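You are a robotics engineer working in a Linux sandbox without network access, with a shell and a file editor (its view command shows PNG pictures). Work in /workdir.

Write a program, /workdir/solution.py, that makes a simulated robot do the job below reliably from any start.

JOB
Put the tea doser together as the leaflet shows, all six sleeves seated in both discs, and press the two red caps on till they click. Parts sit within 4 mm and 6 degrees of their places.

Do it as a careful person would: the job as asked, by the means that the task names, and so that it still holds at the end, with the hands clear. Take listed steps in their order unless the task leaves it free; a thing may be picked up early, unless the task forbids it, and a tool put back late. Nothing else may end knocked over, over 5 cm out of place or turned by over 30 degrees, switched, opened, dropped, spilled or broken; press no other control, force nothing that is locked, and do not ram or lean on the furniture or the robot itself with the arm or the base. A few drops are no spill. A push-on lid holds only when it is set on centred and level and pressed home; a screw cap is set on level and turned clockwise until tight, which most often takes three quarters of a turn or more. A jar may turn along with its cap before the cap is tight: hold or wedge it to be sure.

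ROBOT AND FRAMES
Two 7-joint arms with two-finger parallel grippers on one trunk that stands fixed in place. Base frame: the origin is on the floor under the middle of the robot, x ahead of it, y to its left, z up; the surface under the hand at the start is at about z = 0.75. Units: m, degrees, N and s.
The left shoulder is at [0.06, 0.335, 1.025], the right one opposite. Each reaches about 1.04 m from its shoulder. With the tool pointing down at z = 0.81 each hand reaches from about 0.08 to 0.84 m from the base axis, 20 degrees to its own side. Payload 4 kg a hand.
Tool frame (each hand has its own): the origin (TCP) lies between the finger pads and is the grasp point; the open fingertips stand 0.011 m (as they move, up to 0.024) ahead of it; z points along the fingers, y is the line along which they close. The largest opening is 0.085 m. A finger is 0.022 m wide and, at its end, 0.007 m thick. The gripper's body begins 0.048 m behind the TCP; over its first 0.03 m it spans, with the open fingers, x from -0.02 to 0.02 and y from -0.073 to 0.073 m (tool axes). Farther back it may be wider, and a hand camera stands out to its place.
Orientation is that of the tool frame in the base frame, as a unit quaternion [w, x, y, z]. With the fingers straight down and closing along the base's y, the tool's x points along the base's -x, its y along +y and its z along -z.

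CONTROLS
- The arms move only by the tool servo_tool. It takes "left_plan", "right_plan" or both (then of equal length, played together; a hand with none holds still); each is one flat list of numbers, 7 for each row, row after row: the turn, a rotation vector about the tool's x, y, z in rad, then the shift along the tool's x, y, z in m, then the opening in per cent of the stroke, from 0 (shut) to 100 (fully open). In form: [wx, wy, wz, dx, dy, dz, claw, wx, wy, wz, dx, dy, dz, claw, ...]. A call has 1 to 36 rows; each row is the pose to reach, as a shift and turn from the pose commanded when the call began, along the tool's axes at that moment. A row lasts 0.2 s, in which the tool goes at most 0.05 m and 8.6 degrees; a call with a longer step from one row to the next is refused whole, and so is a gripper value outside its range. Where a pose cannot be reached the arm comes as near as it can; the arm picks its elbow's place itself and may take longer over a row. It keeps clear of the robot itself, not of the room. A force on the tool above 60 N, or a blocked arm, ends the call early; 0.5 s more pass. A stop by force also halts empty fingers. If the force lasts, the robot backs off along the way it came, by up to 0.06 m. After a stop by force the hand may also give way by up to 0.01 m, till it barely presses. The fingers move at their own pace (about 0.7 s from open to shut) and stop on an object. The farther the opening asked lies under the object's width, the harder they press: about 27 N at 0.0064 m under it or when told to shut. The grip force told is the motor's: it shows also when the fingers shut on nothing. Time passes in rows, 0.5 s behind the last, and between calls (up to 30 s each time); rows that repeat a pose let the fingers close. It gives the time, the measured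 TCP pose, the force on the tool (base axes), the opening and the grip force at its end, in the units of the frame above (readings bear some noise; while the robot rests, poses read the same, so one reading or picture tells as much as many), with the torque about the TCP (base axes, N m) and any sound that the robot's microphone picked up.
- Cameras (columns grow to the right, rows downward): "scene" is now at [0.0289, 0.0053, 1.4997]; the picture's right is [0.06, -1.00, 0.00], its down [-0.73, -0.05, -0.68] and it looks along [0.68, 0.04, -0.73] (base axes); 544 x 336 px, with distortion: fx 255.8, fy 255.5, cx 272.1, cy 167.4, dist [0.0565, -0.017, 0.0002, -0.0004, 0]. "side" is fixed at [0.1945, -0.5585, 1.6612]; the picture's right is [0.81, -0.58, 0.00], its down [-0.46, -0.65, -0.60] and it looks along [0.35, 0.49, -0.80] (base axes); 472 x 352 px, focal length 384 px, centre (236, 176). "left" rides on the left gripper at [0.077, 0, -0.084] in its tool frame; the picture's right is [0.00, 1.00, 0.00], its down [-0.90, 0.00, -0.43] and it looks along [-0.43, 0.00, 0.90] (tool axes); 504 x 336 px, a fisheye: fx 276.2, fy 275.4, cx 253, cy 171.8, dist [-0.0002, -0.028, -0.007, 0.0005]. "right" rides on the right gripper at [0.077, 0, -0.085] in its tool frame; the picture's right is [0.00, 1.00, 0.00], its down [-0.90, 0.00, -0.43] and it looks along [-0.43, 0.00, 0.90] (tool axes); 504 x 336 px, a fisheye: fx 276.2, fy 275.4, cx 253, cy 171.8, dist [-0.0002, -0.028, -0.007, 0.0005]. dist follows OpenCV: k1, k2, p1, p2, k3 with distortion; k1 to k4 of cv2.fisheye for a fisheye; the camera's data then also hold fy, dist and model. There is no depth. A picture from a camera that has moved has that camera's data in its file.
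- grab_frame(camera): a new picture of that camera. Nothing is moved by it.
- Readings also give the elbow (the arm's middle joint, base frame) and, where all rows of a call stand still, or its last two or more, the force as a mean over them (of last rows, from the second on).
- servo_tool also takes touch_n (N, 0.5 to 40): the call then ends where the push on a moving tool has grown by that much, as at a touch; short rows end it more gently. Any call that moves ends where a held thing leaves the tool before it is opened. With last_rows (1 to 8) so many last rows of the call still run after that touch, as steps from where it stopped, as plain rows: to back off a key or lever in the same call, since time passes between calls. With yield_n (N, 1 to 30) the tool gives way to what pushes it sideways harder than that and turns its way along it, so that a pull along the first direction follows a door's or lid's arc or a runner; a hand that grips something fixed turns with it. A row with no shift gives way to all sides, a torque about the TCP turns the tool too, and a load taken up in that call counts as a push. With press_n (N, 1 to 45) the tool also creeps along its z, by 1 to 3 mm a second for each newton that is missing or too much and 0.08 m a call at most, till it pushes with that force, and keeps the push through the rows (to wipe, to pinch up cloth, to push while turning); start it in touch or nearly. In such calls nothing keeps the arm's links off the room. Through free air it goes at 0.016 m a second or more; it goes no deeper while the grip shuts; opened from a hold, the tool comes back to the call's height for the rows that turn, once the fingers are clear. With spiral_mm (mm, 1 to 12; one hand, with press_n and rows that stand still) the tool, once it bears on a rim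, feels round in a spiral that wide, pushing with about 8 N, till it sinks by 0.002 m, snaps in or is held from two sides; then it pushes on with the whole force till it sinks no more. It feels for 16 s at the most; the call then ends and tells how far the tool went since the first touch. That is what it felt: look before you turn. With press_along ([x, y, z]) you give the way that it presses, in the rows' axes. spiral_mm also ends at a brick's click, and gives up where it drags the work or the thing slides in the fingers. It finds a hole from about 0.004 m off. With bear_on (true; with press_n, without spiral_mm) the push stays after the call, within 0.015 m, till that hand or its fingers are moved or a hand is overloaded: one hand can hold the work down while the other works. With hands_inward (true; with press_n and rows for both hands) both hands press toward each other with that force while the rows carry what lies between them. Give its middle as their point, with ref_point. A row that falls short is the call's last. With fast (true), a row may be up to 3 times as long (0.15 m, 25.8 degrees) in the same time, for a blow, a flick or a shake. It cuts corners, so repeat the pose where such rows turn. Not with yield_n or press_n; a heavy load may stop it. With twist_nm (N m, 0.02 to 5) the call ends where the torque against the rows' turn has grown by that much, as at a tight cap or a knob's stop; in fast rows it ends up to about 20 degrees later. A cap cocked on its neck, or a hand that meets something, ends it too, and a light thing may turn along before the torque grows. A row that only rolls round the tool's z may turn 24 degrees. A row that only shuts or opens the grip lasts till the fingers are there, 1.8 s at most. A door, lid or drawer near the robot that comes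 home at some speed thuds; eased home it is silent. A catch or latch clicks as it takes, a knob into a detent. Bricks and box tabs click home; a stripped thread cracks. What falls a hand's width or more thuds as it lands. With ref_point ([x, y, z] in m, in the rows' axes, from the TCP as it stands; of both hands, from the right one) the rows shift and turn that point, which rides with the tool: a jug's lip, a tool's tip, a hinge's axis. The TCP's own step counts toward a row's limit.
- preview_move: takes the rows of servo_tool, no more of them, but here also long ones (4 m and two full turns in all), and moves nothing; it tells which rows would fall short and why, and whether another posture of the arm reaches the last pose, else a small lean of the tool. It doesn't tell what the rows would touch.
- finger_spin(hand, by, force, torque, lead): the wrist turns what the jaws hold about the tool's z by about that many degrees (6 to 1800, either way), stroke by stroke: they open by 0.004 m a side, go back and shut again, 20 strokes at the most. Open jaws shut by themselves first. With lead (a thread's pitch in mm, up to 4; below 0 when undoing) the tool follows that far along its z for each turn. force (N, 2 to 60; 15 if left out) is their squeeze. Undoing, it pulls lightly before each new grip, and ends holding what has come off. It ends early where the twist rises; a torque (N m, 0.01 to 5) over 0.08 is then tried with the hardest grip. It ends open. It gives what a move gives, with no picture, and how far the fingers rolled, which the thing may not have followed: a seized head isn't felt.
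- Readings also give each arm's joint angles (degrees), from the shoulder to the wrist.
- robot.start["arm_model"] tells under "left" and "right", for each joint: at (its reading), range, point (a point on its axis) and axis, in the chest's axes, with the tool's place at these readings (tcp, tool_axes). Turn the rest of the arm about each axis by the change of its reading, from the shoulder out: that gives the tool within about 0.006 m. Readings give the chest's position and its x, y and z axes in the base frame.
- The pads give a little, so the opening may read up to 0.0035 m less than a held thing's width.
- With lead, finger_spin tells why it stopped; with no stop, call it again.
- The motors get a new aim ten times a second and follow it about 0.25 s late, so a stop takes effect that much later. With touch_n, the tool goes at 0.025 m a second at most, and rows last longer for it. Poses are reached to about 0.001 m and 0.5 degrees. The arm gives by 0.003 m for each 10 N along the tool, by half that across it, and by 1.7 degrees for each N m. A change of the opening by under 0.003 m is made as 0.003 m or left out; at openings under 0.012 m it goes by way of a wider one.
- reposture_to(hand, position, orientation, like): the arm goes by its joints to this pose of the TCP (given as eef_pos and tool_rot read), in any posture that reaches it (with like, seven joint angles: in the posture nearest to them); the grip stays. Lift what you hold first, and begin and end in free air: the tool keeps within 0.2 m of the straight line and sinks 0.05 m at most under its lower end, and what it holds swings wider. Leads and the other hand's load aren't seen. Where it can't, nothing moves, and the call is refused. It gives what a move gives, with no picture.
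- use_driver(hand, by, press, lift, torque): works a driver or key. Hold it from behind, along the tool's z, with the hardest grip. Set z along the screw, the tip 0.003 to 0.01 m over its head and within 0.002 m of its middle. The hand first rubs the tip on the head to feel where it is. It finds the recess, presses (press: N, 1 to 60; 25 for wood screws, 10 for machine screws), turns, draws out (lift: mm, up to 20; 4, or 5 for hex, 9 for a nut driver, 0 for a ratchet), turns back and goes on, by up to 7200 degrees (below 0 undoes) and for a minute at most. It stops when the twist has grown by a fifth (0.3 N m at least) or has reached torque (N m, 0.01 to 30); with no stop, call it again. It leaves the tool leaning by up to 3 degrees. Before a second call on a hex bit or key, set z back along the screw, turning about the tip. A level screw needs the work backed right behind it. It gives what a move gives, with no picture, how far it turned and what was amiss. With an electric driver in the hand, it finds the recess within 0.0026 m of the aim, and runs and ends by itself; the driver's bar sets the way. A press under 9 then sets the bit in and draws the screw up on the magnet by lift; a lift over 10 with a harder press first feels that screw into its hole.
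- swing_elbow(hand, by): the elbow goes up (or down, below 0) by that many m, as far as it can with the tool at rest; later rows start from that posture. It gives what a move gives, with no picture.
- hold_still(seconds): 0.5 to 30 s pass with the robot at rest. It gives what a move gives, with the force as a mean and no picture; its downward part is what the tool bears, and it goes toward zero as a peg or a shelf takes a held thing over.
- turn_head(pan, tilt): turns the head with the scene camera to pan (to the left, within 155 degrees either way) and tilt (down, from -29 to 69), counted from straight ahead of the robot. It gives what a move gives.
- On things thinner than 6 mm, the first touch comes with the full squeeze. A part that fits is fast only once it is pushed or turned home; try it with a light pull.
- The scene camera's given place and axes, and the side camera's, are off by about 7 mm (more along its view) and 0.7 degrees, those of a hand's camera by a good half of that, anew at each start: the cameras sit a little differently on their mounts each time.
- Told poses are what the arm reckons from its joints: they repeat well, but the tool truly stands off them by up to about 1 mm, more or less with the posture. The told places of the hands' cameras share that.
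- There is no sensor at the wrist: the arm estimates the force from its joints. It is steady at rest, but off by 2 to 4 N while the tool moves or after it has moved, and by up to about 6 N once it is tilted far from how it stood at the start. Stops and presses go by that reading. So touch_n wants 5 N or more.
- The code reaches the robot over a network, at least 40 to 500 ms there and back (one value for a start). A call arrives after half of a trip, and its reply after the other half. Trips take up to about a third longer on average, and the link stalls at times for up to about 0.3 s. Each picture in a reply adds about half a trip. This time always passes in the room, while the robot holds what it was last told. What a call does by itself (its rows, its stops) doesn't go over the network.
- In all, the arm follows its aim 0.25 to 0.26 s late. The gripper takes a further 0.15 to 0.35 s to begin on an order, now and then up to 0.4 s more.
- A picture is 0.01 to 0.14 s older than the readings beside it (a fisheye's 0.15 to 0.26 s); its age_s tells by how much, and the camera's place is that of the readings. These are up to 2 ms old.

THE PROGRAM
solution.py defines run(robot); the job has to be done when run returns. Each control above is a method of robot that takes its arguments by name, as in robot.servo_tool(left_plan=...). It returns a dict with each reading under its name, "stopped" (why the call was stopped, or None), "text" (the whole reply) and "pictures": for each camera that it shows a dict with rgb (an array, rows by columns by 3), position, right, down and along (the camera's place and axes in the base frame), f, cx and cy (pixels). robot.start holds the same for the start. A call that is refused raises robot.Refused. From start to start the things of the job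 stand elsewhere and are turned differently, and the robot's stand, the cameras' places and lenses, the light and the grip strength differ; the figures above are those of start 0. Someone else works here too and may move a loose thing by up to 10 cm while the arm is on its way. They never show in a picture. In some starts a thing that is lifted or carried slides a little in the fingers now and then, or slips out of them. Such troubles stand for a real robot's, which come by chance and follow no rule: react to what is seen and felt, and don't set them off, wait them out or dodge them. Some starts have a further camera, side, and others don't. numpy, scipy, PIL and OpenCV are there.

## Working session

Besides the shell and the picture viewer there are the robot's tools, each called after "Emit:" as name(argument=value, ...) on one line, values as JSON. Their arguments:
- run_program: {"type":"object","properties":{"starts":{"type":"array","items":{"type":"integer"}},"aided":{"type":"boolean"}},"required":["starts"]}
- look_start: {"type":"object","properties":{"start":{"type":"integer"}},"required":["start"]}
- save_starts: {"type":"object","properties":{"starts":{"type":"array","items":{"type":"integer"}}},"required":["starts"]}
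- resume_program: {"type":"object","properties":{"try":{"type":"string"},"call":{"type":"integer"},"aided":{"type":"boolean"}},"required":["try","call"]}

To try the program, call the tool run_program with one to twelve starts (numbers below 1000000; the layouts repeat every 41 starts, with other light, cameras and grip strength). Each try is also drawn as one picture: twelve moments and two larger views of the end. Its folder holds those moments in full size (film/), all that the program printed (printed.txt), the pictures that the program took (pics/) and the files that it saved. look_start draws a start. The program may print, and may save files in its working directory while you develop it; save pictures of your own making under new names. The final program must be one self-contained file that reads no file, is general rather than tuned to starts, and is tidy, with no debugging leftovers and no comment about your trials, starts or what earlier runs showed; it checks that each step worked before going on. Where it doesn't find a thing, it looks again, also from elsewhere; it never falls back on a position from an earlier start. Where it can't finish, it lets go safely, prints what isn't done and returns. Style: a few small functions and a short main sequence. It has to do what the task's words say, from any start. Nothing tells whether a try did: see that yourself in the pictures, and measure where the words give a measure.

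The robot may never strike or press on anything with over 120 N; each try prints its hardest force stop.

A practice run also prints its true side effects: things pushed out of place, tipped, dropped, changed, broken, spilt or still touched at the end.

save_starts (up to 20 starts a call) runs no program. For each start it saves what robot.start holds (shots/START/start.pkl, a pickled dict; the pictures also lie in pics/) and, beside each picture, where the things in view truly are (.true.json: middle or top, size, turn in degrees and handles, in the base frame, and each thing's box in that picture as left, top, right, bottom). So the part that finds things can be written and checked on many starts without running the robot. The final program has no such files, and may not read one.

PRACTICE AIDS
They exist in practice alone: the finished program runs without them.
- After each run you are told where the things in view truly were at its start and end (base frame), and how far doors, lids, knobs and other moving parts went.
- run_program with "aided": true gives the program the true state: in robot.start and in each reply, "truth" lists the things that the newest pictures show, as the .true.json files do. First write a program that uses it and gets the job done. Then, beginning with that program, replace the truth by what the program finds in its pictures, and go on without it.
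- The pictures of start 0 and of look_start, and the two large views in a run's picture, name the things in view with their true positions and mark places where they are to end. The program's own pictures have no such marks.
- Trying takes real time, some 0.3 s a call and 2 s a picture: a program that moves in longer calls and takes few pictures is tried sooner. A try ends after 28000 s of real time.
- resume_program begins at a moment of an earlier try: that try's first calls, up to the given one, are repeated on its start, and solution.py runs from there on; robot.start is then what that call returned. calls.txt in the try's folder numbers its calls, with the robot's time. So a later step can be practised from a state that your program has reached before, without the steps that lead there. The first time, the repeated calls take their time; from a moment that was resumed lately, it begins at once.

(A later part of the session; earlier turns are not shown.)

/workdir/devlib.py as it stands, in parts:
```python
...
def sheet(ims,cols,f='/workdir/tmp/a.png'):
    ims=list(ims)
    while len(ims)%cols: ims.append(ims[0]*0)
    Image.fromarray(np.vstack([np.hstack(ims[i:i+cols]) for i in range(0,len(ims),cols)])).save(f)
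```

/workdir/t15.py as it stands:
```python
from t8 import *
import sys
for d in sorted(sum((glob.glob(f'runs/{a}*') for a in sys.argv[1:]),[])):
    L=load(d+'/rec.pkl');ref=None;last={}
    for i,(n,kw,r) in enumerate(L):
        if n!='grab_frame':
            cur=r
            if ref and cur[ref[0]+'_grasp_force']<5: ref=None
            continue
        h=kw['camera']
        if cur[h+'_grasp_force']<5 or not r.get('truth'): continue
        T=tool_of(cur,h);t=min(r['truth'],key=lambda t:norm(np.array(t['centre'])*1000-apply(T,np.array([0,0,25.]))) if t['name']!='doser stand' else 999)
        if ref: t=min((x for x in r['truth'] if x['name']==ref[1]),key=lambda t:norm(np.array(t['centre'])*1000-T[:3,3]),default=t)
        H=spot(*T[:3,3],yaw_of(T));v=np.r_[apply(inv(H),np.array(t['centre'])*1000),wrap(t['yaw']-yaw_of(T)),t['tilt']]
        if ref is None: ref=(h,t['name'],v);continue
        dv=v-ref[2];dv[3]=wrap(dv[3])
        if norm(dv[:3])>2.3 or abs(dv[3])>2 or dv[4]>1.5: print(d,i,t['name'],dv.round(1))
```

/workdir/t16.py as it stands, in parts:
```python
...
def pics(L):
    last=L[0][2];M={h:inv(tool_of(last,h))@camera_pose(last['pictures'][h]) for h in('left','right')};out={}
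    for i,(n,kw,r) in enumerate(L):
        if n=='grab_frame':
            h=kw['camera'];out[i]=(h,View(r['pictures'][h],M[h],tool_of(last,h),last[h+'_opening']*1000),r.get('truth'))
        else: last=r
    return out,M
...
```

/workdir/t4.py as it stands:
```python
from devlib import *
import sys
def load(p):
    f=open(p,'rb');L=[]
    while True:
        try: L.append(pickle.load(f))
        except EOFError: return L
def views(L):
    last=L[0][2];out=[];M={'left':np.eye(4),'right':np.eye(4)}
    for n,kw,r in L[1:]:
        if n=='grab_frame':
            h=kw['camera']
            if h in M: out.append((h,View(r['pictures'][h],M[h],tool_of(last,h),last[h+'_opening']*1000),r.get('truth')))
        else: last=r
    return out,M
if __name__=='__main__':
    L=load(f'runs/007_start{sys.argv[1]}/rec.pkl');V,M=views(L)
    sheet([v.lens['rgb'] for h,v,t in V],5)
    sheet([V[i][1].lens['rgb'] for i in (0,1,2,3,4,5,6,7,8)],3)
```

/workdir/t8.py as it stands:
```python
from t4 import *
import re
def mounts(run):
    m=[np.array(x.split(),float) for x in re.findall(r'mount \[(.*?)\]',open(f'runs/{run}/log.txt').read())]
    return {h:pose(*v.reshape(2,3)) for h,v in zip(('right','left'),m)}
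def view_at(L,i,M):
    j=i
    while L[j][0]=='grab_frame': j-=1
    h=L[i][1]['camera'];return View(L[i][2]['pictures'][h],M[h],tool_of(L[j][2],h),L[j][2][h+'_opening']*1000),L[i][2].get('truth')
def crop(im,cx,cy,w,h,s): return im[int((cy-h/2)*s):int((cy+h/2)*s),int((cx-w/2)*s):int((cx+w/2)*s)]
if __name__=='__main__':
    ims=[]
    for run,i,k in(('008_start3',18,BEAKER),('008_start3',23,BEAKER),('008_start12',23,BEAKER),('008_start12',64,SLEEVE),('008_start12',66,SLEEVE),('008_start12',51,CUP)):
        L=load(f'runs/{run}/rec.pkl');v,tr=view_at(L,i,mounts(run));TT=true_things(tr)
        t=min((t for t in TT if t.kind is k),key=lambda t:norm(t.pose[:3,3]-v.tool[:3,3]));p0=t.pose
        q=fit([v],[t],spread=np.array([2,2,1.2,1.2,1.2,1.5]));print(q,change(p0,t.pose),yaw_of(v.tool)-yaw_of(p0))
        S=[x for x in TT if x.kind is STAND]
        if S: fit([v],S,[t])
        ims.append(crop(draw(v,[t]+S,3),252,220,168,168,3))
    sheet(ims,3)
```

```bash
cd /workdir; for d in runs/021*; do echo $d $(grep -c ^STEP $d/log.txt); grep -B3 -A14 '^TROUBLE' $d/log.txt | grep -v '\[pic' | cut -c1-150; done; python t15.py 021 | head -30
```

```text
runs/021_start0 16
runs/021_start1 16
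runs/021_start12 16
runs/021_start2 13
      TRUTH hopper bridge (0.658, -0.227, 0.77) -99.0 0 [0.766, 0.774]
      TRUTH hopper (0.743, -0.245, 0.79) -61.0 83 [0.73, 0.85]
   part 0.19 [ 4. -1. -0.  0.  0. -0.]
TROUBLE the hopper is not where it was
      servo right 6 {} at [ 771.6 -219.9 1040. ] miss [ 0.7  0.4  0.4  0.1 -0.3 -0. ] F [ 0.6  3.2 -0.6] open 85.1  t=337.2  
      servo right 7 {} at [ 727.3 -220.7  943. ] miss [ 0.3  0.2 -0.1 -0.1 -0.3 -0.1] F [ 0.2  0.3 -0.5] open 85.1  t=339.3  
      servo right 18 {} at [ 470.5 -459.7 1071.9] miss [ 1.3 -0.3 -1.5 -0.1 -0.  -0.1] F [ 0.   2.1 -0.3] open 85.1  t=343.7  
runs/021_start7 16
runs/021_start2 142 hopper [ 0.7  0.7 -3.4  1.   2. ]
runs/021_start7 32 dosing sleeve [ 0.6  0.2 -0.2  4.8 -1. ]
runs/021_start7 43 dosing sleeve [ 1.3  0.7  0.2 -2.9  1. ]
runs/021_start7 98 dosing sleeve [-0.8  0.   0.2 -4.1  1. ]
```

```bash
cd /workdir; awk '/^STEP 11/{f=1} f' runs/021_start2/log.txt | cut -c1-230 | head -32; cat > t17.py <<'EOF'
from t16 import *
L=load(f'runs/{sys.argv[1]}/rec.pkl');P,M=pics(L)
sheet([P[int(i)][1].lens['rgb'] for i in sys.argv[2:]],2)
EOF
```

```text
STEP 11 hopper
      servo right 13 {} at [ 770.9 -219.3  900.1] miss [ 0.6 -0.1  0.1 -0.1  0.   0.2] F [-0.2  0.5 -0.4] open 85.1  t=313.2  
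      [pic 136 ]
      TRUTH hopper (0.771, -0.22, 0.803) -92.0 0 [0.754, 0.852]
   part 0.79 [ 0.7 -0.5  0.9 -0.   0.  -0. ]
      servo right 3 {} at [ 770.9 -220.1  885.2] miss [ 0.1  0.  -0.3 -0.1  0.   0.2] F [-0.5  1.  -0.7] open 85.1  t=314.6  
      servo right 9 {'touch_n': 10} at [ 771.3 -219.6  844.7] miss [ 0.2 -0.4  0.4 -0.1  0.   0.2] F [0.6 2.7 0. ] open 85.1  t=316.9  
      servo right 4 {} at [ 771.3 -219.6  845.1] miss [ 0.4 -0.4  0.1  0.   0.   0.1] F [ 0.8  2.6 -0.1] open 78.4  t=318.7  
      [pic 140 ]
   gripped 0.78 [-0.3  0.5  0.6  0.   0.   0. ] point [-0.3 -0.1  0.4]
      servo right 20 {} at [ 559.8  -40.4 1040.5] miss [-0.   0.3 -0.6  0.1  0.2  0.1] F [ 0.   1.9 -0.6] open 78.4  t=323.5  
      [pic 142 ]
      TRUTH hopper (0.56, -0.04, 0.995) -81.0 2 [0.944, 1.046]
      TRUTH retaining cap (0.63, -0.418, 0.762) -99.0 0 [0.754, 0.771]
      servo right 19 {} at [ 771.5 -219.4  880. ] miss [ 0.2 -0.2  0.2 -0.   0.2 -0. ] F [ 0.9  0.8 -0.8] open 78.4  t=328.1  
      servo right 14 {'touch_n': 7} at [ 771.9 -218.8  868. ] miss [ 14.6  -0.7 -23.8   0.1   0.4  -0.1] F [-0.7  1.7 -0.8] open 78.4 TOUCH t=330.3 ["stopped in row 8 (right hand): the force on the tool changed by as much as was a
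      servo right 4 {} at [ 772.3 -219.5  868.2] miss [ 0.3  0.8 -0.   0.  -0.5  0. ] F [ 0.1  2.5 -1.2] open 85.1  t=332.1  
STEP 12 hopper
      servo right 12 {} at [ 770.6 -220.   899.8] miss [-0.2  0.4 -0.   0.1 -0.4 -0.1] F [ 0.4 -0.2 -0.5] open 85.1  t=335.1  
      [pic 147 ]
      TRUTH spacer (0.644, -0.319, 0.777) -99.0 0 [0.754, 0.8]
      TRUTH hopper bridge (0.658, -0.227, 0.77) -99.0 0 [0.766, 0.774]
      TRUTH hopper (0.743, -0.245, 0.79) -61.0 83 [0.73, 0.85]
   part 0.19 [ 4. -1. -0.  0.  0. -0.]
TROUBLE the hopper is not where it was
      [pic 148 ]
      servo right 6 {} at [ 771.6 -219.9 1040. ] miss [ 0.7  0.4  0.4  0.1 -0.3 -0. ] F [ 0.6  3.2 -0.6] open 85.1  t=337.2  
      [pic 150 ]
      servo right 7 {} at [ 727.3 -220.7  943. ] miss [ 0.3  0.2 -0.1 -0.1 -0.3 -0.1] F [ 0.2  0.3 -0.5] open 85.1  t=339.3  
      [pic 152 ]
      servo right 18 {} at [ 470.5 -459.7 1071.9] miss [ 1.3 -0.3 -1.5 -0.1 -0.  -0.1] F [ 0.   2.1 -0.3] open 85.1  t=343.7  
```

```bash
cd /workdir && ls && ls src runs && cat build.sh && wc -l src/*
```

```text
__pycache__
build.sh
devlib.py
ex1.py
ex2.py
ex3.py
ex4.py
ex5.py
ex6.py
exp_move.py
feas.py
geo.py
lg
lib0.py
meas.py
meas1.py
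pics
runs
shots
solution.py
src
start0
t1.py
t10.py
t11.py
t12.py
t13.py
t14.py
t15.py
t16.py
t17.py
t2.py
t3.py
t4.py
t5.py
t6.py
t7.py
t8.py
t9.py
tmp
tools_montage.py
tr.sh
runs:
003_start0
004_start0
005_start3
006_start3
007_start1
007_start10
007_start16
007_start2
007_start22
007_start28
007_start4
007_start6
008_start12
008_start3
009_start3
010_start3
011_start3
012_start0
012_start12
012_start2
012_start21
013_start12
014_start12
015_start12
016_start12
017_start12
018_start2
019_start2
020_start0
020_start1
020_start3
020_start4
020_start5
020_start6
020_start7
020_start8
021_start0
021_start1
021_start12
021_start2
021_start7

src:
a_model.py
b_vision.py
c_arm.py
d_plan.py
e_job.py
z_dev.py
#!/bin/bash
# build.sh dev | final
cd /workdir
if [ "$1" = final ]; then cat src/[a-y]_*.py | grep -v '#DBG' > solution.py; else cat src/[a-y]_*.py src/z_dev.py > solution.py; fi
python -m py_compile solution.py && wc -l solution.py
  181 src/a_model.py
  218 src/b_vision.py
  109 src/c_arm.py
   76 src/d_plan.py
  332 src/e_job.py
   34 src/z_dev.py
  950 total
```

```bash
cd /workdir && cat src/a_model.py src/b_vision.py
```

```text
"""Puts the tea doser together. Lengths are in mm, angles in degrees, poses are 4x4 matrices."""
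from dataclasses import dataclass, field, replace

import cv2
import numpy as np
from scipy.spatial.transform import Rotation

TABLE, TRAY = 750.0, 754.0
UP = np.array([0.0, 0.0, 1.0])


# ---------------------------------------------------------------- poses

def pose(at=(0, 0, 0), turn=(0, 0, 0)):
    T = np.eye(4)
    T[:3, :3] = Rotation.from_rotvec(np.radians(turn)).as_matrix()
    T[:3, 3] = at
    return T


def spot(x, y, z, yaw=0):
    return pose((x, y, z), (0, 0, yaw))


def inv(T):
    return np.linalg.inv(T)


def apply(T, points):
    return points @ T[:3, :3].T + T[:3, 3]


def change(A, B):
    """Shift and turn that lead from pose A to pose B, in A's axes."""
    D = inv(A) @ B
    return np.r_[D[:3, 3], np.degrees(Rotation.from_matrix(D[:3, :3]).as_rotvec())]


def yaw_of(T):
    return np.degrees(np.arctan2(T[1, 0], T[0, 0]))


def lean_of(T):
    return np.degrees(np.arccos(min(T[2, 2], 1)))


def wrap(angle, period=360):
    return (angle + period / 2) % period - period / 2


def norm(v):
    return np.linalg.norm(v, axis=-1)


# ---------------------------------------------------------------- the parts

@dataclass(eq=False)
class Kind:
    """Shape and look of a part, with its origin in the middle of its foot."""
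    name: str
    drums: list                 # upright cylinders: x, y, radius, bottom, top
    rims: list                  # further circular edges: x, y, radius, height
    key: tuple                  # the circle to search for: radius, height
    colour: tuple               # its usual colour, and the distance from the axis where it shows
    boxes: list = field(default_factory=list)       # x0, x1, y0, y1, z0, z1
    period: float = 0           # the turn after which it looks the same; 0 if round
    width: float = 0            # between the pads
    grip_z: float = 0           # height of the pads' middle
    extras: list = field(default_factory=list)      # boxes that only count as obstacles
    lines: list = field(default_factory=list)       # further straight edges, by their ends


SIX = [(42 * np.cos(a), 42 * np.sin(a)) for a in np.radians(np.arange(0, 360, 60))]
POST_X, RING_X, HOPPER_X, CUP_Z, PIN_TOP = -84, 101, -42, 94, 187

STAND = Kind("stand",
             [(0, 0, 18, 11, 88), (0, 0, 64, 88.5, 94), (0, 0, 6, 94, 167), (0, 0, 4, 167, 186),
              (POST_X, 0, 10, 11, 121.5), (POST_X, 0, 4, 121.5, 186), (RING_X, 0, 28.4, 11, 14)],
             [(42, 0, 10, 94), (RING_X, 0, 23.6, 14)], (64, 94), ((165, 165, 167), 25),
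             [(-104.5, 135.5, -60, 60, 0, 11.5)], 360, 12, 155, [(58, 76, -12, 12, 56, 76)])
BEAKER = Kind("beaker", [(0, 0, 23, 0, 48)], [(0, 0, 20, 48)], (21.5, 48), ((205, 203, 205), 21.5),
              width=46, grip_z=47)
CUP = Kind("cup disc", [(0, 0, 62, 0, 9.5), (0, 0, 12.8, 9.5, 30)],
           [(0, 0, 6.3, 30)] + [(x, y, 13.5, 9.5) for x, y in SIX], (62, 9.5), ((235, 232, 228), 58),
           period=60, width=26, grip_z=29)
SLEEVE = Kind("sleeve", [(0, 0, 12.8, 0, 40)], [(0, 0, 10, 40)], (11.5, 40), ((125, 115, 55), 11.5),
              width=26, grip_z=39)
COVER = Kind("cover disc", [(0, 0, 62, 0, 9.5), (0, 0, 13, 9.5, 28)],
             [(0, 0, 6.3, 28)] + [(x, y, 10.1, 9.5) for x, y in SIX], (62, 9.5), ((68, 118, 187), 57),
             period=60, width=26, grip_z=29)
SPACER = Kind("spacer", [(0, 0, 10, 0, 46)], [(0, 0, 5, 46)], (10, 46), ((85, 86, 88), 7.5),
              width=20, grip_z=41)
BRIDGE = Kind("bridge", [], [(0, 0, 14, 8), (-42, 0, 4.6, 8), (42, 0, 4.6, 8)], (14, 8), ((82, 125, 105), 17.5),
              [(-56, 56, -21, 21, 0, 8)], 180, 42, 7)
CAP = Kind("cap", [(0, 0, 10, 0, 14.7)], [], (10, 14.7), ((235, 100, 97), 5), width=20, grip_z=19)
HOPPER = Kind("hopper", [(0, 0, 40, 78, 97.5)], [(0, 0, 37, 97.5)], (38.5, 97.5), ((180, 174, 155), 28),
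              width=80, grip_z=90)
LID = Kind("lid", [(0, 0, 41, 7, 10), (0, 0, 8.8, 10, 26.5)], [], (41, 10), ((82, 83, 85), 30),
           width=18, grip_z=29)
FINGERTIPS = Kind("open fingertips", [], [], (), (), lines=[
    np.array(ends) * (1, side, 1) for side in (-1, 1) for ends in (
        [(11, 44.4, -26), (11, 44.4, 9)], [(11, 49.6, -26), (11, 49.6, 9)], [(11, 44.4, 9), (11, 49.6, 9)],
        [(11, 44.4, -26), (11, 49.6, -26)], [(-10.3, 42.6, -26), (-10.3, 42.6, 9)], [(-9, 42.6, 11), (9, 42.6, 11)])])


@dataclass(eq=False)
class Thing:
    kind: Kind
    pose: np.ndarray


def joined(kind, riders):
    """The shape of a part together with the things that it carries, which are given in its frame."""
    for rider in riders:
        x, y, z = rider.pose[:3, 3]
        kind = replace(kind, drums=kind.drums + [np.add(drum, (x, y, 0, z, z)) for drum in rider.kind.drums],
                       boxes=kind.boxes + [np.add(box, (x, x, y, y, z, z)) for box in rider.kind.boxes])
        if rider.kind in (CUP, COVER):
            kind = replace(kind, key=np.add(rider.kind.key, (0, z)), colour=rider.kind.colour)
    return kind


def circle(x, y, radius, z):
    a = np.linspace(0, 2 * np.pi, int(20 + radius), endpoint=False)
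    out = np.c_[np.cos(a), np.sin(a), 0 * a]
    return out * radius + (x, y, z), np.cross(UP, out)


def line(a, b):
    a, b = np.array(a, float), np.array(b, float)
    n = int(3 + norm(b - a) / 6)
    return np.linspace(a, b, n + 2)[1:-1], np.tile((b - a) / norm(b - a), (n, 1))


def outline(kind, eye):
    """Points on the part's edges as seen from the eye, and the edges' directions there."""
    edges = [circle(*rim) for rim in kind.rims] + [line(*ends) for ends in kind.lines]
    for x, y, radius, bottom, top in kind.drums:
        edges += [circle(x, y, radius, bottom), circle(x, y, radius, top)]
        away = eye[:2] - (x, y)
        if norm(away) > radius and top - bottom > 12:
            for side in (-1, 1):
                a = np.arctan2(away[1], away[0]) + side * np.arccos(radius / norm(away))
                at = (x + radius * np.cos(a), y + radius * np.sin(a))
                edges.append(line((*at, bottom), (*at, top)))
    for x0, x1, y0, y1, bottom, top in kind.boxes:
        corners = [(x0, y0), (x1, y0), (x1, y1), (x0, y1)]
        edges += [line((*corners[i - 1], z), (*corners[i], z)) for i in range(4) for z in (bottom, top)]
    return np.vstack([e[0] for e in edges]), np.vstack([e[1] for e in edges])


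def hidden(drums, boxes, points, eye, grow):
    """Which points the solids, grown by so much, hide from the eye."""
    ray = eye - points + 1e-9
    result = np.zeros(len(points), bool)
    for x, y, radius, bottom, top in drums:
        span = np.sort(([bottom - grow, top + grow] - points[:, 2:]) / ray[:, 2:]).clip(0, 1)
        off = points[:, :2] - (x, y)
        nearest = (-(off * ray[:, :2]).sum(1) / (ray[:, :2] ** 2).sum(1)).clip(*span.T)
        result |= (span[:, 1] > span[:, 0]) & (norm(off + nearest[:, None] * ray[:, :2]) < radius + grow)
    for box in np.array(boxes, float):
        a, b = (box[0::2] - grow - points) / ray, (box[1::2] + grow - points) / ray
        result |= np.minimum(a, b).max(1).clip(0) < np.maximum(a, b).min(1).clip(None, 1)
    return result


def tip_ahead(opening):
    """How far the fingertips stand ahead of the TCP."""
    return np.sqrt(57.15 ** 2 - (opening / 2 - 5.45) ** 2) - 32.5


def hand_boxes(opening):
    """Fingers, links, body, wrist and cameras in the tool frame."""
    t, y = tip_ahead(opening), opening / 2
    half = [(-11, 11, y, y + 7, t - 20, t), (-11, 11, y, y + 13, t - 38, t - 20),
            (-16, 16, y, y + 31, t - 58, t - 35), (-20, 20, min(y, y / 2 + 3), y + 14, -50, t - 38),
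            (-14, 14, 0, min(74, y + 54), -95, t - 56), (-20, 20, 0, 44, -100, -48),
            (-38, 38, 0, 43, -150, -92), (-46, 46, 0, 46, -350, -140),
            (0, 80, 0, 48, -200, -150), (60, 100, 0, 20, -110, -74)]
    return np.array([box for x0, x1, y0, y1, z0, z1 in half
                     for box in ((x0, x1, y0, y1, z0, z1), (x0, x1, -y1, -y0, z0, z1))], float)


# ---------------------------------------------------------------- seeing

VERBOSE = False  #DBG
# How loosely a pose is known beforehand, as shifts and turns in its own axes.
STANDING = np.array([30, 30, 0.8, 0.25, 0.25, 10])
ROUGH = np.array([30, 30, 4, 0.7, 0.7, 10])
HELD = np.array([2, 2, 0.3, 0.3, 0.3, 2])
CELL = 1.5


def camera_pose(picture):
    axes = Rotation.from_matrix(np.transpose([picture[k] for k in ("right", "down", "along")]))
    return pose(1000 * np.array(picture["position"]), np.degrees(axes.as_rotvec()))


class View:
    """A hand camera's picture. `mount` is the camera's pose in the tool frame, shared by the hand's views."""

    def __init__(self, picture, mount, tool, opening):
        self.lens, self.mount, self.tool, self.opening = picture, mount, tool, opening
        self.image = cv2.GaussianBlur(picture["rgb"].astype(np.float32), (0, 0), 0.7)

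    @property
    def camera(self):
        return self.tool @ self.mount

    def project(self, points):
        p, lens = apply(inv(self.camera), points), self.lens
        radius = norm(p[..., :2]) + 1e-9
        angle = np.arctan2(radius, p[..., 2]).clip(0, 1.4)
        bent = angle * np.polyval([*lens["dist"][::-1], 1], angle ** 2)
        return p[..., :2] * (bent / radius)[..., None] * (lens["f"], lens["fy"]) + (lens["cx"], lens["cy"])

    def sample(self, pixels):
        pixels = pixels.astype(np.float32)
        return cv2.remap(self.image, pixels, None, cv2.INTER_LINEAR, borderMode=cv2.BORDER_REPLICATE)

    def shows(self, points, things=(), own=None):
        """Which points lie in the picture and are hidden neither by the hand nor by the things."""
        pixels, eye = self.project(points), self.camera[:3, 3]
        size = np.array(self.image.shape[1::-1])
        seen = (np.abs(pixels - size / 2) < size / 2 - 5).all(1) & (norm(pixels - size / 2) < 0.54 * size[0])
        if not (own and own.kind is FINGERTIPS):
            to_tool = inv(self.tool)
            seen &= ~hidden([], hand_boxes(self.opening)[:6], apply(to_tool, points), apply(to_tool, eye), 0.5)
        for thing in things:
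            to_thing = inv(thing.pose)
            seen &= ~hidden(thing.kind.drums, thing.kind.boxes, apply(to_thing, points), apply(to_thing, eye),
                            -0.2 if thing is own else 1)
        return seen


class Edges:
    """The picture's edge strength across a thing's outline, and how the outline moves with the thing."""
    STEP = 0.25

    def __init__(self, view, thing, others, reach):
        points, along = outline(thing.kind, apply(inv(thing.pose), view.camera[:3, 3]))
        points, along = apply(thing.pose, points), along @ thing.pose[:3, :3].T
        seen = view.shows(points, [thing] + [t for t in others if t is not thing], thing)
        self.points, along, self.count = points[seen], along[seen], int(seen.sum())
        if not self.count:
            return
        pixels = view.project(self.points)
        slopes = np.stack([view.project(self.points + 0.1 * e) - pixels for e in np.eye(3)], -1) / 0.1
        tangent = np.einsum("nij,nj->ni", slopes, along)
        tangent /= norm(tangent)[:, None] + 1e-9
        normal = tangent[:, ::-1] * (1, -1)
        self.pull = np.einsum("ni,nij->nj", normal, slopes)
        steps = np.arange(-reach - 0.75, reach + 0.76, self.STEP)
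        across = pixels[:, None] + steps[:, None] * normal[:, None]
        left, middle, right = (view.sample(across + k * tangent[:, None]) for k in (-1, 0, 1))
        mean = (left + middle + right) / 3
        self.steps = steps[3:-3]
        self.strength = norm(mean[:, 6:] - mean[:, :-6])
        self.askew = 0.75 * norm(right - left)[:, 3:-3]

    def rates(self, T):
        """Pixels across the edge for each mm and degree by which the frame T moves the points."""
        R = T[:3, :3]
        return np.c_[self.pull @ R, np.radians(np.cross(self.points - T[:3, 3], self.pull)) @ R]

    def support(self, offsets):
        """Mean edge evidence for each row of offsets of the outline, in pixels."""
        clean = (self.strength - self.askew).clip(0)
        index = np.rint((offsets - self.steps[0]) / self.STEP).astype(int).clip(0, len(self.steps) - 1)
        return (clean / (clean + 20))[np.arange(self.count), index].mean(-1)

    def nearest(self):
        """Offset and weight of the likeliest edge at each point."""
        s, rows = self.strength, np.arange(self.count)
        peaks = np.zeros_like(s)
        peaks[:, 1:-1] = (s - self.askew).clip(0)[:, 1:-1] * (s[:, 1:-1] >= s[:, :-2]) * (s[:, 1:-1] > s[:, 2:])
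        peaks /= peaks + 20
        i = (peaks * np.exp(-(self.steps / self.steps[-1]) ** 2)).argmax(1).clip(1, s.shape[1] - 2)
        a, b, c = s[rows, i - 1], s[rows, i], s[rows, i + 1]
        between = ((a - c) / np.minimum(a - 2 * b + c, -1e-6)).clip(-1, 1) * self.STEP / 2
        return self.steps[i] + between, peaks[rows, i]


def snap(view, thing, others, ranges):
    """Moves the thing to where its outline finds most edges, within ranges in its own axes; returns the support."""
    edges = Edges(view, thing, others, 24)
    if edges.count < 12:
        return 0
    count = 25 if np.count_nonzero(ranges) < 3 else 13
    moves = np.stack(np.meshgrid(*[np.linspace(-r, r, count if r else 1) for r in ranges]), -1).reshape(-1, 6)
    support = edges.support(moves @ edges.rates(thing.pose).T) - 0.02 * norm(moves / np.maximum(ranges, 1e-9)) ** 2
    thing.pose = thing.pose @ pose(*moves[support.argmax()].reshape(2, 3))
    return support.max()


def fit(views, things, others=(), spread=STANDING, expected=None, mount=None, reaches=(4, 3, 2, 2)):
    """Fits the things' poses, and the camera mount if given, to the edges in the views.

    Each pose is drawn toward the expected one within the spread. Returns for each thing
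    the share of its visible outline that lies on an edge."""
    expected = expected or [thing.pose.copy() for thing in things]
    size, told = 6 * len(things) + 6, np.copy(mount)
    stiffness = np.r_[np.tile(spread, len(things)), [4, 4, 5, 0.4, 0.4, 0.4] if mount is not None else [1e-4] * 6] ** -2.0
    for reach in reaches:
        rates, offsets, weights, owners = [np.zeros((0, size))], [[]], [[]], [[]]
        for view in views:
            for k, thing in enumerate(things):
                edges = Edges(view, thing, [*things, *others], reach)
                if edges.count:
                    rate = np.zeros((edges.count, size))
                    rate[:, 6 * k:6 * k + 6], rate[:, -6:] = edges.rates(thing.pose), -edges.rates(view.camera)
                    for pile, values in zip((rates, offsets, weights, owners), (rate, *edges.nearest(), [k] * edges.count)):
                        pile.append(values)
        rates, offsets, weights, owners = (np.concatenate(pile) for pile in (rates, offsets, weights, owners))
        prior = np.concatenate([change(t.pose, e) for t, e in zip(things, expected)]
                               + [np.zeros(6) if mount is None else change(mount, told)])
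        step = np.zeros(size)
        for _ in range(8):
            w = weights / (1 + ((offsets - rates @ step) / (0.35 * reach)) ** 2) ** 2
            step = np.linalg.solve(rates.T @ (rates * w[:, None]) + np.diag(stiffness),
                                   rates.T @ (w * offsets) + stiffness * prior)
        for k, thing in enumerate(things):
            thing.pose = thing.pose @ pose(*step[6 * k:6 * k + 6].reshape(2, 3))
        if mount is not None:
            mount[:] = mount @ pose(*step[-6:].reshape(2, 3))
    found = (np.abs(offsets - rates @ step) < 1) & (weights > 0.25)
    return [found[owners == k].sum() / max((owners == k).sum(), 25) for k in range(len(things))]


def calibrate(views, marks):
    """Corrects the camera's mount: its turn from marks seen from several sides, its shift from the open fingers."""
    mount = views[0].mount
    fit(views, marks, mount=mount, reaches=(10, 8, 6, 4, 3, 2, 2))
    shifts = []
    for view in views:
        tips = Thing(FINGERTIPS, view.tool)
        snap(view, tips, [], (4, 4, 4, 0, 0, 0))
        fit([view], [tips], spread=np.array([9, 9, 9, 0.1, 0.1, 0.1]))
        shifts.append((view.tool - tips.pose)[:3, 3] @ view.camera[:3, :3])
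    mount[:] = mount @ pose(np.median(shifts, 0))
    say("   mount", change(np.eye(4), mount).round(3).tolist(), "fingers", np.median(shifts, 0), np.std(shifts, 0))  #DBG


def colour_match(rgb, usual):
    """1 where a colour is the usual one, falling toward 0 with the difference in hue and brightness."""
    ratio = np.log((rgb + 15) / (np.array(usual) + 15.0))
    light = ratio.mean(-1)
    return 1 / (1 + (norm(ratio - light[..., None]) / 0.22) ** 2 + (light / 0.5) ** 2)


def circle_scores(view, kind, level, grid):
    """How well each place of a level grid shows the kind's circle and colour."""
    pixels = view.project(np.dstack([*grid, 0 * grid[0] + level + kind.key[1]]))
    inside = ((pixels > 0) & (pixels < view.image.shape[1::-1])).all(2)
    flat = view.sample(pixels)
    gx, gy = np.gradient(flat, axis=(0, 1))
    oriented = ((gx + 1j * gy) ** 2).sum(2) * inside
    oriented /= np.abs(oriented) + 100
    half = int(max(kind.key[0], kind.colour[1]) / CELL) + 4
    u, v = np.mgrid[-half:half + 1, -half:half + 1] * CELL
    rim, band = (np.exp(-((np.hypot(u, v) - r) / w) ** 2) for r, w in ((kind.key[0], 2), (kind.colour[1], 1.2)))
    rim = rim * np.exp(2j * np.arctan2(v, u)) / rim.sum()
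    score = cv2.filter2D(oriented.real, -1, rim.real) + cv2.filter2D(oriented.imag, -1, rim.imag)
    return score.clip(0) * colour_match(cv2.filter2D(flat, -1, band / band.sum()).clip(0), kind.colour[0]) * inside


def circles(views, kind, level):
    """Places at which a part of the kind may stand on that level, best first."""
    grid = np.mgrid[300:1000:CELL, -700:700:CELL]
    score = np.mean([circle_scores(view, kind, level, grid) for view in views], 0)
    peaks = np.argwhere((score == cv2.dilate(score, np.ones((15, 15)))) & (score > 0.1))
    return sorted(((score[i, j], *grid[:, i, j]) for i, j in peaks), reverse=True)


def settle(view, thing, others, reach=5):
    """Refines the pose of a thing that stands within reach of where it is believed; returns the fit's quality."""
    snap(view, thing, others, (reach, reach, 0, 0, 0, reach / 2 if thing.kind.period else 0))
    return fit([view], [thing], others)[0]


def overlaps(thing, others):
    """Whether the thing would stand where one of the others does."""
    return any(hidden(t.kind.drums, t.kind.boxes, apply(inv(t.pose), thing.pose[None, :3, 3] - UP * 20),
                      apply(inv(t.pose), thing.pose[:3, 3] + UP * 100), 3)[0] for t in others)


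def find(views, kind, level, others=(), count=1):
    """Up to count things of the kind that stand on that level."""
    places = [p for p in circles(views, kind, level) if not overlaps(Thing(kind, spot(*p[1:], level)), others)]
    found = []
    for score, x, y in places[:count + 3]:
        view = min(views, key=lambda v: norm(v.project(np.array([x, y, level])) - (250, 140)))
        turned = [Thing(kind, spot(x, y, level, yaw)) for yaw in range(0, kind.period or 1, 10)]
        thing = max(turned, key=lambda t: snap(view, t, others, (3, 3, 0, 0, 0, 6 if kind.period else 0)))
        quality = fit(views, [thing], others, ROUGH, reaches=(6, 4, 3, 2, 2))[0]
        say("   cand", kind.name, thing.pose[:3, 3].round(), round(score, 2), round(quality, 2)) if VERBOSE else 0  #DBG
        if quality > 0.52:
            found.append((score * quality ** 2, Thing(kind, spot(*thing.pose[:2, 3], level, yaw_of(thing.pose)))))
    return [thing for _, thing in sorted(found, key=lambda f: -f[0])[:count]]
```

```bash
cd /workdir && cat src/c_arm.py src/d_plan.py
```

```text
# ---------------------------------------------------------------- moving

STROKE = 85.3
POSTURE = [-10, 17, -34, 89, 22, 55, -30]       # elbow up, wrist in the middle of its range


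class Trouble(Exception):
    """Something did not go as planned."""


def aimed(at, heading, tilt):
    """A tool pose with the fingers tilted from straight down toward the heading and the camera on top."""
    return spot(*at, heading) @ pose(turn=(0, -tilt, 0)) @ pose(turn=(180, 0, 0))


def watching(point, height, heading, tilt):
    """A tool pose from which the camera looks at the point from that high above it."""
    T = aimed(point, heading, tilt)
    axis = T[:3, :3] @ (-0.43, 0, 0.9)
    return moved(T, axis * height / axis[2] - T[:3, :3] @ (77, 0, -84))


def moved(T, shift):
    return pose(shift) @ T


def at_height(T, z):
    return moved(T, UP * (z - T[2, 3]))


class Arm:
    """One arm with its gripper and camera. `aim` is the commanded pose of the tool, `tool` the measured one."""

    def __init__(self, robot, side):
        self.robot, self.side = robot, side
        self.outward = 1 if side == "left" else -1
        self.shoulder = np.array([60, 335 * self.outward, 1025])
        self.parking = aimed((470, 460 * self.outward, 1070), 0, 25)
        self.load, self.hold, self.taken_from = None, None, None     # the held part and its pose in the tool frame
        self.asked, self.clicked = STROKE, False
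        self.read(robot.start)
        self.aim = self.tool
        self.mount, self.calibrated = inv(self.tool) @ camera_pose(robot.start["pictures"][side]), False

    def read(self, reply):
        w, x, y, z = reply[self.side + "_tool_rot"]
        self.tool = pose(1000 * np.array(reply[self.side + "_eef_pos"]))
        self.tool[:3, :3] = Rotation.from_quat([x, y, z, w]).as_matrix()
        self.opening = 1000 * reply[self.side + "_opening"]
        self.force = np.array(reply[self.side + "_force"])
        self.clicked |= any(word in str(reply.get("heard")) for word in ("click", "snap"))

    def grips(self, kind):
        return abs(self.opening + 1 - kind.width) < 3.5

    def servo(self, poses, **options):
        """Plays one row for each pose, in as many calls as it takes; returns why it stopped, if it did."""
        for first in range(0, len(poses), 36):
            steps = [change(self.aim, T) for T in poses[first:first + 36]]
            rows = [[*np.radians(s[3:]), *s[:3] / 1000, 100 * self.asked / STROKE] for s in steps]
            reply = self.robot.servo_tool(**{self.side + "_plan": np.ravel(rows).tolist()}, **options)
            self.read(reply)
            self.aim = self.aim @ pose(*steps[-1].reshape(2, 3))
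            say("      servo", self.side, len(steps), options, "at", self.tool[:3, 3].round(1), "miss", change(self.aim, self.tool).round(1), "F", self.force, "open", round(self.opening, 1), short(reply["stopped"]), extra(reply))  #DBG
            if reply["stopped"]:
                self.aim = self.tool
                return reply["stopped"]
        return None

    def go(self, *targets):
        """Moves through free air, along straight lines."""
        rows = [self.aim]
        for target in targets:
            last, way = rows[-1], change(rows[-1], target)
            n = int(np.ceil(max(norm(way[:3]) / 35, norm(way[3:]) / 7) - 0.01))
            rows += [last @ pose(*(way * k / n).reshape(2, 3)) for k in range(1, n + 1)] + [target] * (n > 0)
        stopped = self.servo(rows[1:] + rows[-1:])
        miss = change(self.aim, self.tool)
        self.aim = self.aim @ pose(*(miss * (0.25 if norm(miss[:3]) < 1.5 else 1)).reshape(2, 3))
        if stopped or norm(miss[:3]) > 8:
            raise Trouble(f"the {self.side} arm was held up: {stopped or 'it fell short'}")

    def travel(self, target, level):
        """Goes up to the level, across and down; a wide turn is made by way of straight ahead."""
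        level = max(level, min(target[2, 3], self.aim[2, 3]))
        start, end = at_height(self.aim, max(level, self.aim[2, 3])), at_height(target, max(level, target[2, 3]))
        middle = aimed((start + end)[:3, 3] / 2, (yaw_of(start) + yaw_of(end)) / 2, 25)
        self.go(start, middle if abs(yaw_of(start) - yaw_of(end)) > 150 else start, end, target)

    def feel(self, shift, force, step):
        """Moves slowly by the shift, step mm a row; returns whether it met that force on the way."""
        n = int(norm(shift) / step) + 1
        return bool(self.servo([moved(self.aim, shift * k / n) for k in range(1, n + 1)], touch_n=force))

    def fingers(self, opening):
        self.asked = min(opening, STROKE)
        self.servo([self.aim] * 4)

    def unfold(self):
        x, y, z, w = Rotation.from_matrix(self.parking[:3, :3]).as_quat().tolist()
        self.read(self.robot.reposture_to(hand=self.side, position=(self.parking[:3, 3] / 1000).tolist(),
                                          orientation=[w, x, y, z], like=POSTURE))
        self.aim = self.tool

    def look(self):
        picture = self.robot.grab_frame(camera=self.side)["pictures"][self.side]
        return View(picture, self.mount, self.tool, self.opening)


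# ---------------------------------------------------------------- choosing grips

HEADINGS, TILTS = np.arange(0, 360, 5), np.arange(10, 61, 5)
ATTITUDES = np.array([[aimed((0, 0, 0), heading, tilt) for tilt in TILTS] for heading in HEADINGS])
WIDE, NARROW = 6, 3             # the gap at each finger when taking and when letting go
REACH, WRIST = 722, 309.5       # from the shoulder to the wrist, and from there to the TCP


def grips(kind):
    """All the tool poses that hold the part, in its frame, by heading and tilt."""
    return pose(UP * kind.grip_z) @ ATTITUDES @ pose((0, 0, 12 - tip_ahead(kind.width)))


def cloud(things, lowest):
    """Points on the things' tops and on their sides drawn down to a level, since the hand comes from above."""
    points = [np.zeros((0, 3))]
    for thing in things:
        tops = [np.vstack([circle(x, y, r, top)[0][::1 + (r < 15)] for r in np.arange(radius, 0, -12)])
                for x, y, radius, _, top in thing.kind.drums]
        tops += [np.mgrid[x0:x1 + 1:6, y0:y1 + 1:6, top:top + 1].reshape(3, -1).T
                 for x0, x1, y0, y1, _, top in thing.kind.boxes + thing.kind.extras]
        for top in tops:
            top = apply(thing.pose, top)
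            points += [top - UP * drop for drop in np.arange(0, min(top[0, 2] - lowest, 100), 6)]
    points = np.vstack(points)
    return points[np.unique(np.rint(points / 2.5), axis=0, return_index=True)[1]]


def clearance(tool, opening, points):
    """The hand's least distance from the points."""
    local = apply(inv(tool), points)
    boxes = hand_boxes(opening)[0::2]
    local[:, 1] = np.abs(local[:, 1])
    gaps = np.maximum(boxes[:, 0::2] - local[:, None], local[:, None] - boxes[:, 1::2])
    return norm(gaps.clip(0)).min(initial=99)


def stretch(arm, tools):
    """The distance from the shoulder to the wrist."""
    return norm(tools[..., :3, 3] - WRIST * tools[..., :3, 2] - arm.shoulder)


def reach_costs(arm, tools, hover, reach=REACH):
    """How hard each tool pose is for the arm, also at the hover height above it; infinite where it is out of reach."""
    raised = tools.copy()
    raised[..., 2, 3] = hover
    far, near = np.maximum(stretch(arm, tools), stretch(arm, raised)), stretch(arm, tools)
    outward = tools[..., :2, 3] - arm.shoulder[:2]
    aside = np.abs(wrap(np.degrees(np.arctan2(tools[..., 1, 0], tools[..., 0, 0])
                                   - np.arctan2(outward[..., 1], outward[..., 0]))))
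    cost = ((far - 640).clip(0) / 70) ** 2 + ((400 - near).clip(0) / 50) ** 2 + (aside / 80) ** 2
    return np.where((far > reach) | (near < 300) | (aside > 115), np.inf, cost)


def room_costs(kind, place, things, gap):
    """How tight each grip on the part at this place is, with the fingers so far off it; infinite where they touch."""
    tools = place @ grips(kind)
    points = cloud(things, place[2, 3] + kind.grip_z - 20)
    points = points[norm(points - tools[0, 0, :3, 3]) < 220]
    opening = min(kind.width + 2 * gap, STROKE)
    room = np.array([[clearance(tool, opening, points) for tool in row] for row in tools])
    usable = (room > 1.8) & ((HEADINGS[:, None] % 180 == 0) | (kind is not BRIDGE))
    return np.where(usable, 8 / room.clip(1, 12), np.inf) + ((TILTS - 25) / 30) ** 2


def choose(kind, here, there):
    """The cheapest pair of grips, at the part's two places, that differ only by a turn that leaves it alike."""
    steps = (kind.period or 5) // 5
    here, there = (costs.reshape(-1, steps, len(TILTS)) for costs in (here, there))
    total = here.min(0) + there.min(0)
    if np.isinf(total.min()):
        raise Trouble(f"there is no way to handle the {kind.name}")
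    heading, tilt = np.unravel_index(total.argmin(), total.shape)
    return [grips(kind)[costs[:, heading, tilt].argmin() * steps + heading, tilt] for costs in (here, there)]
```

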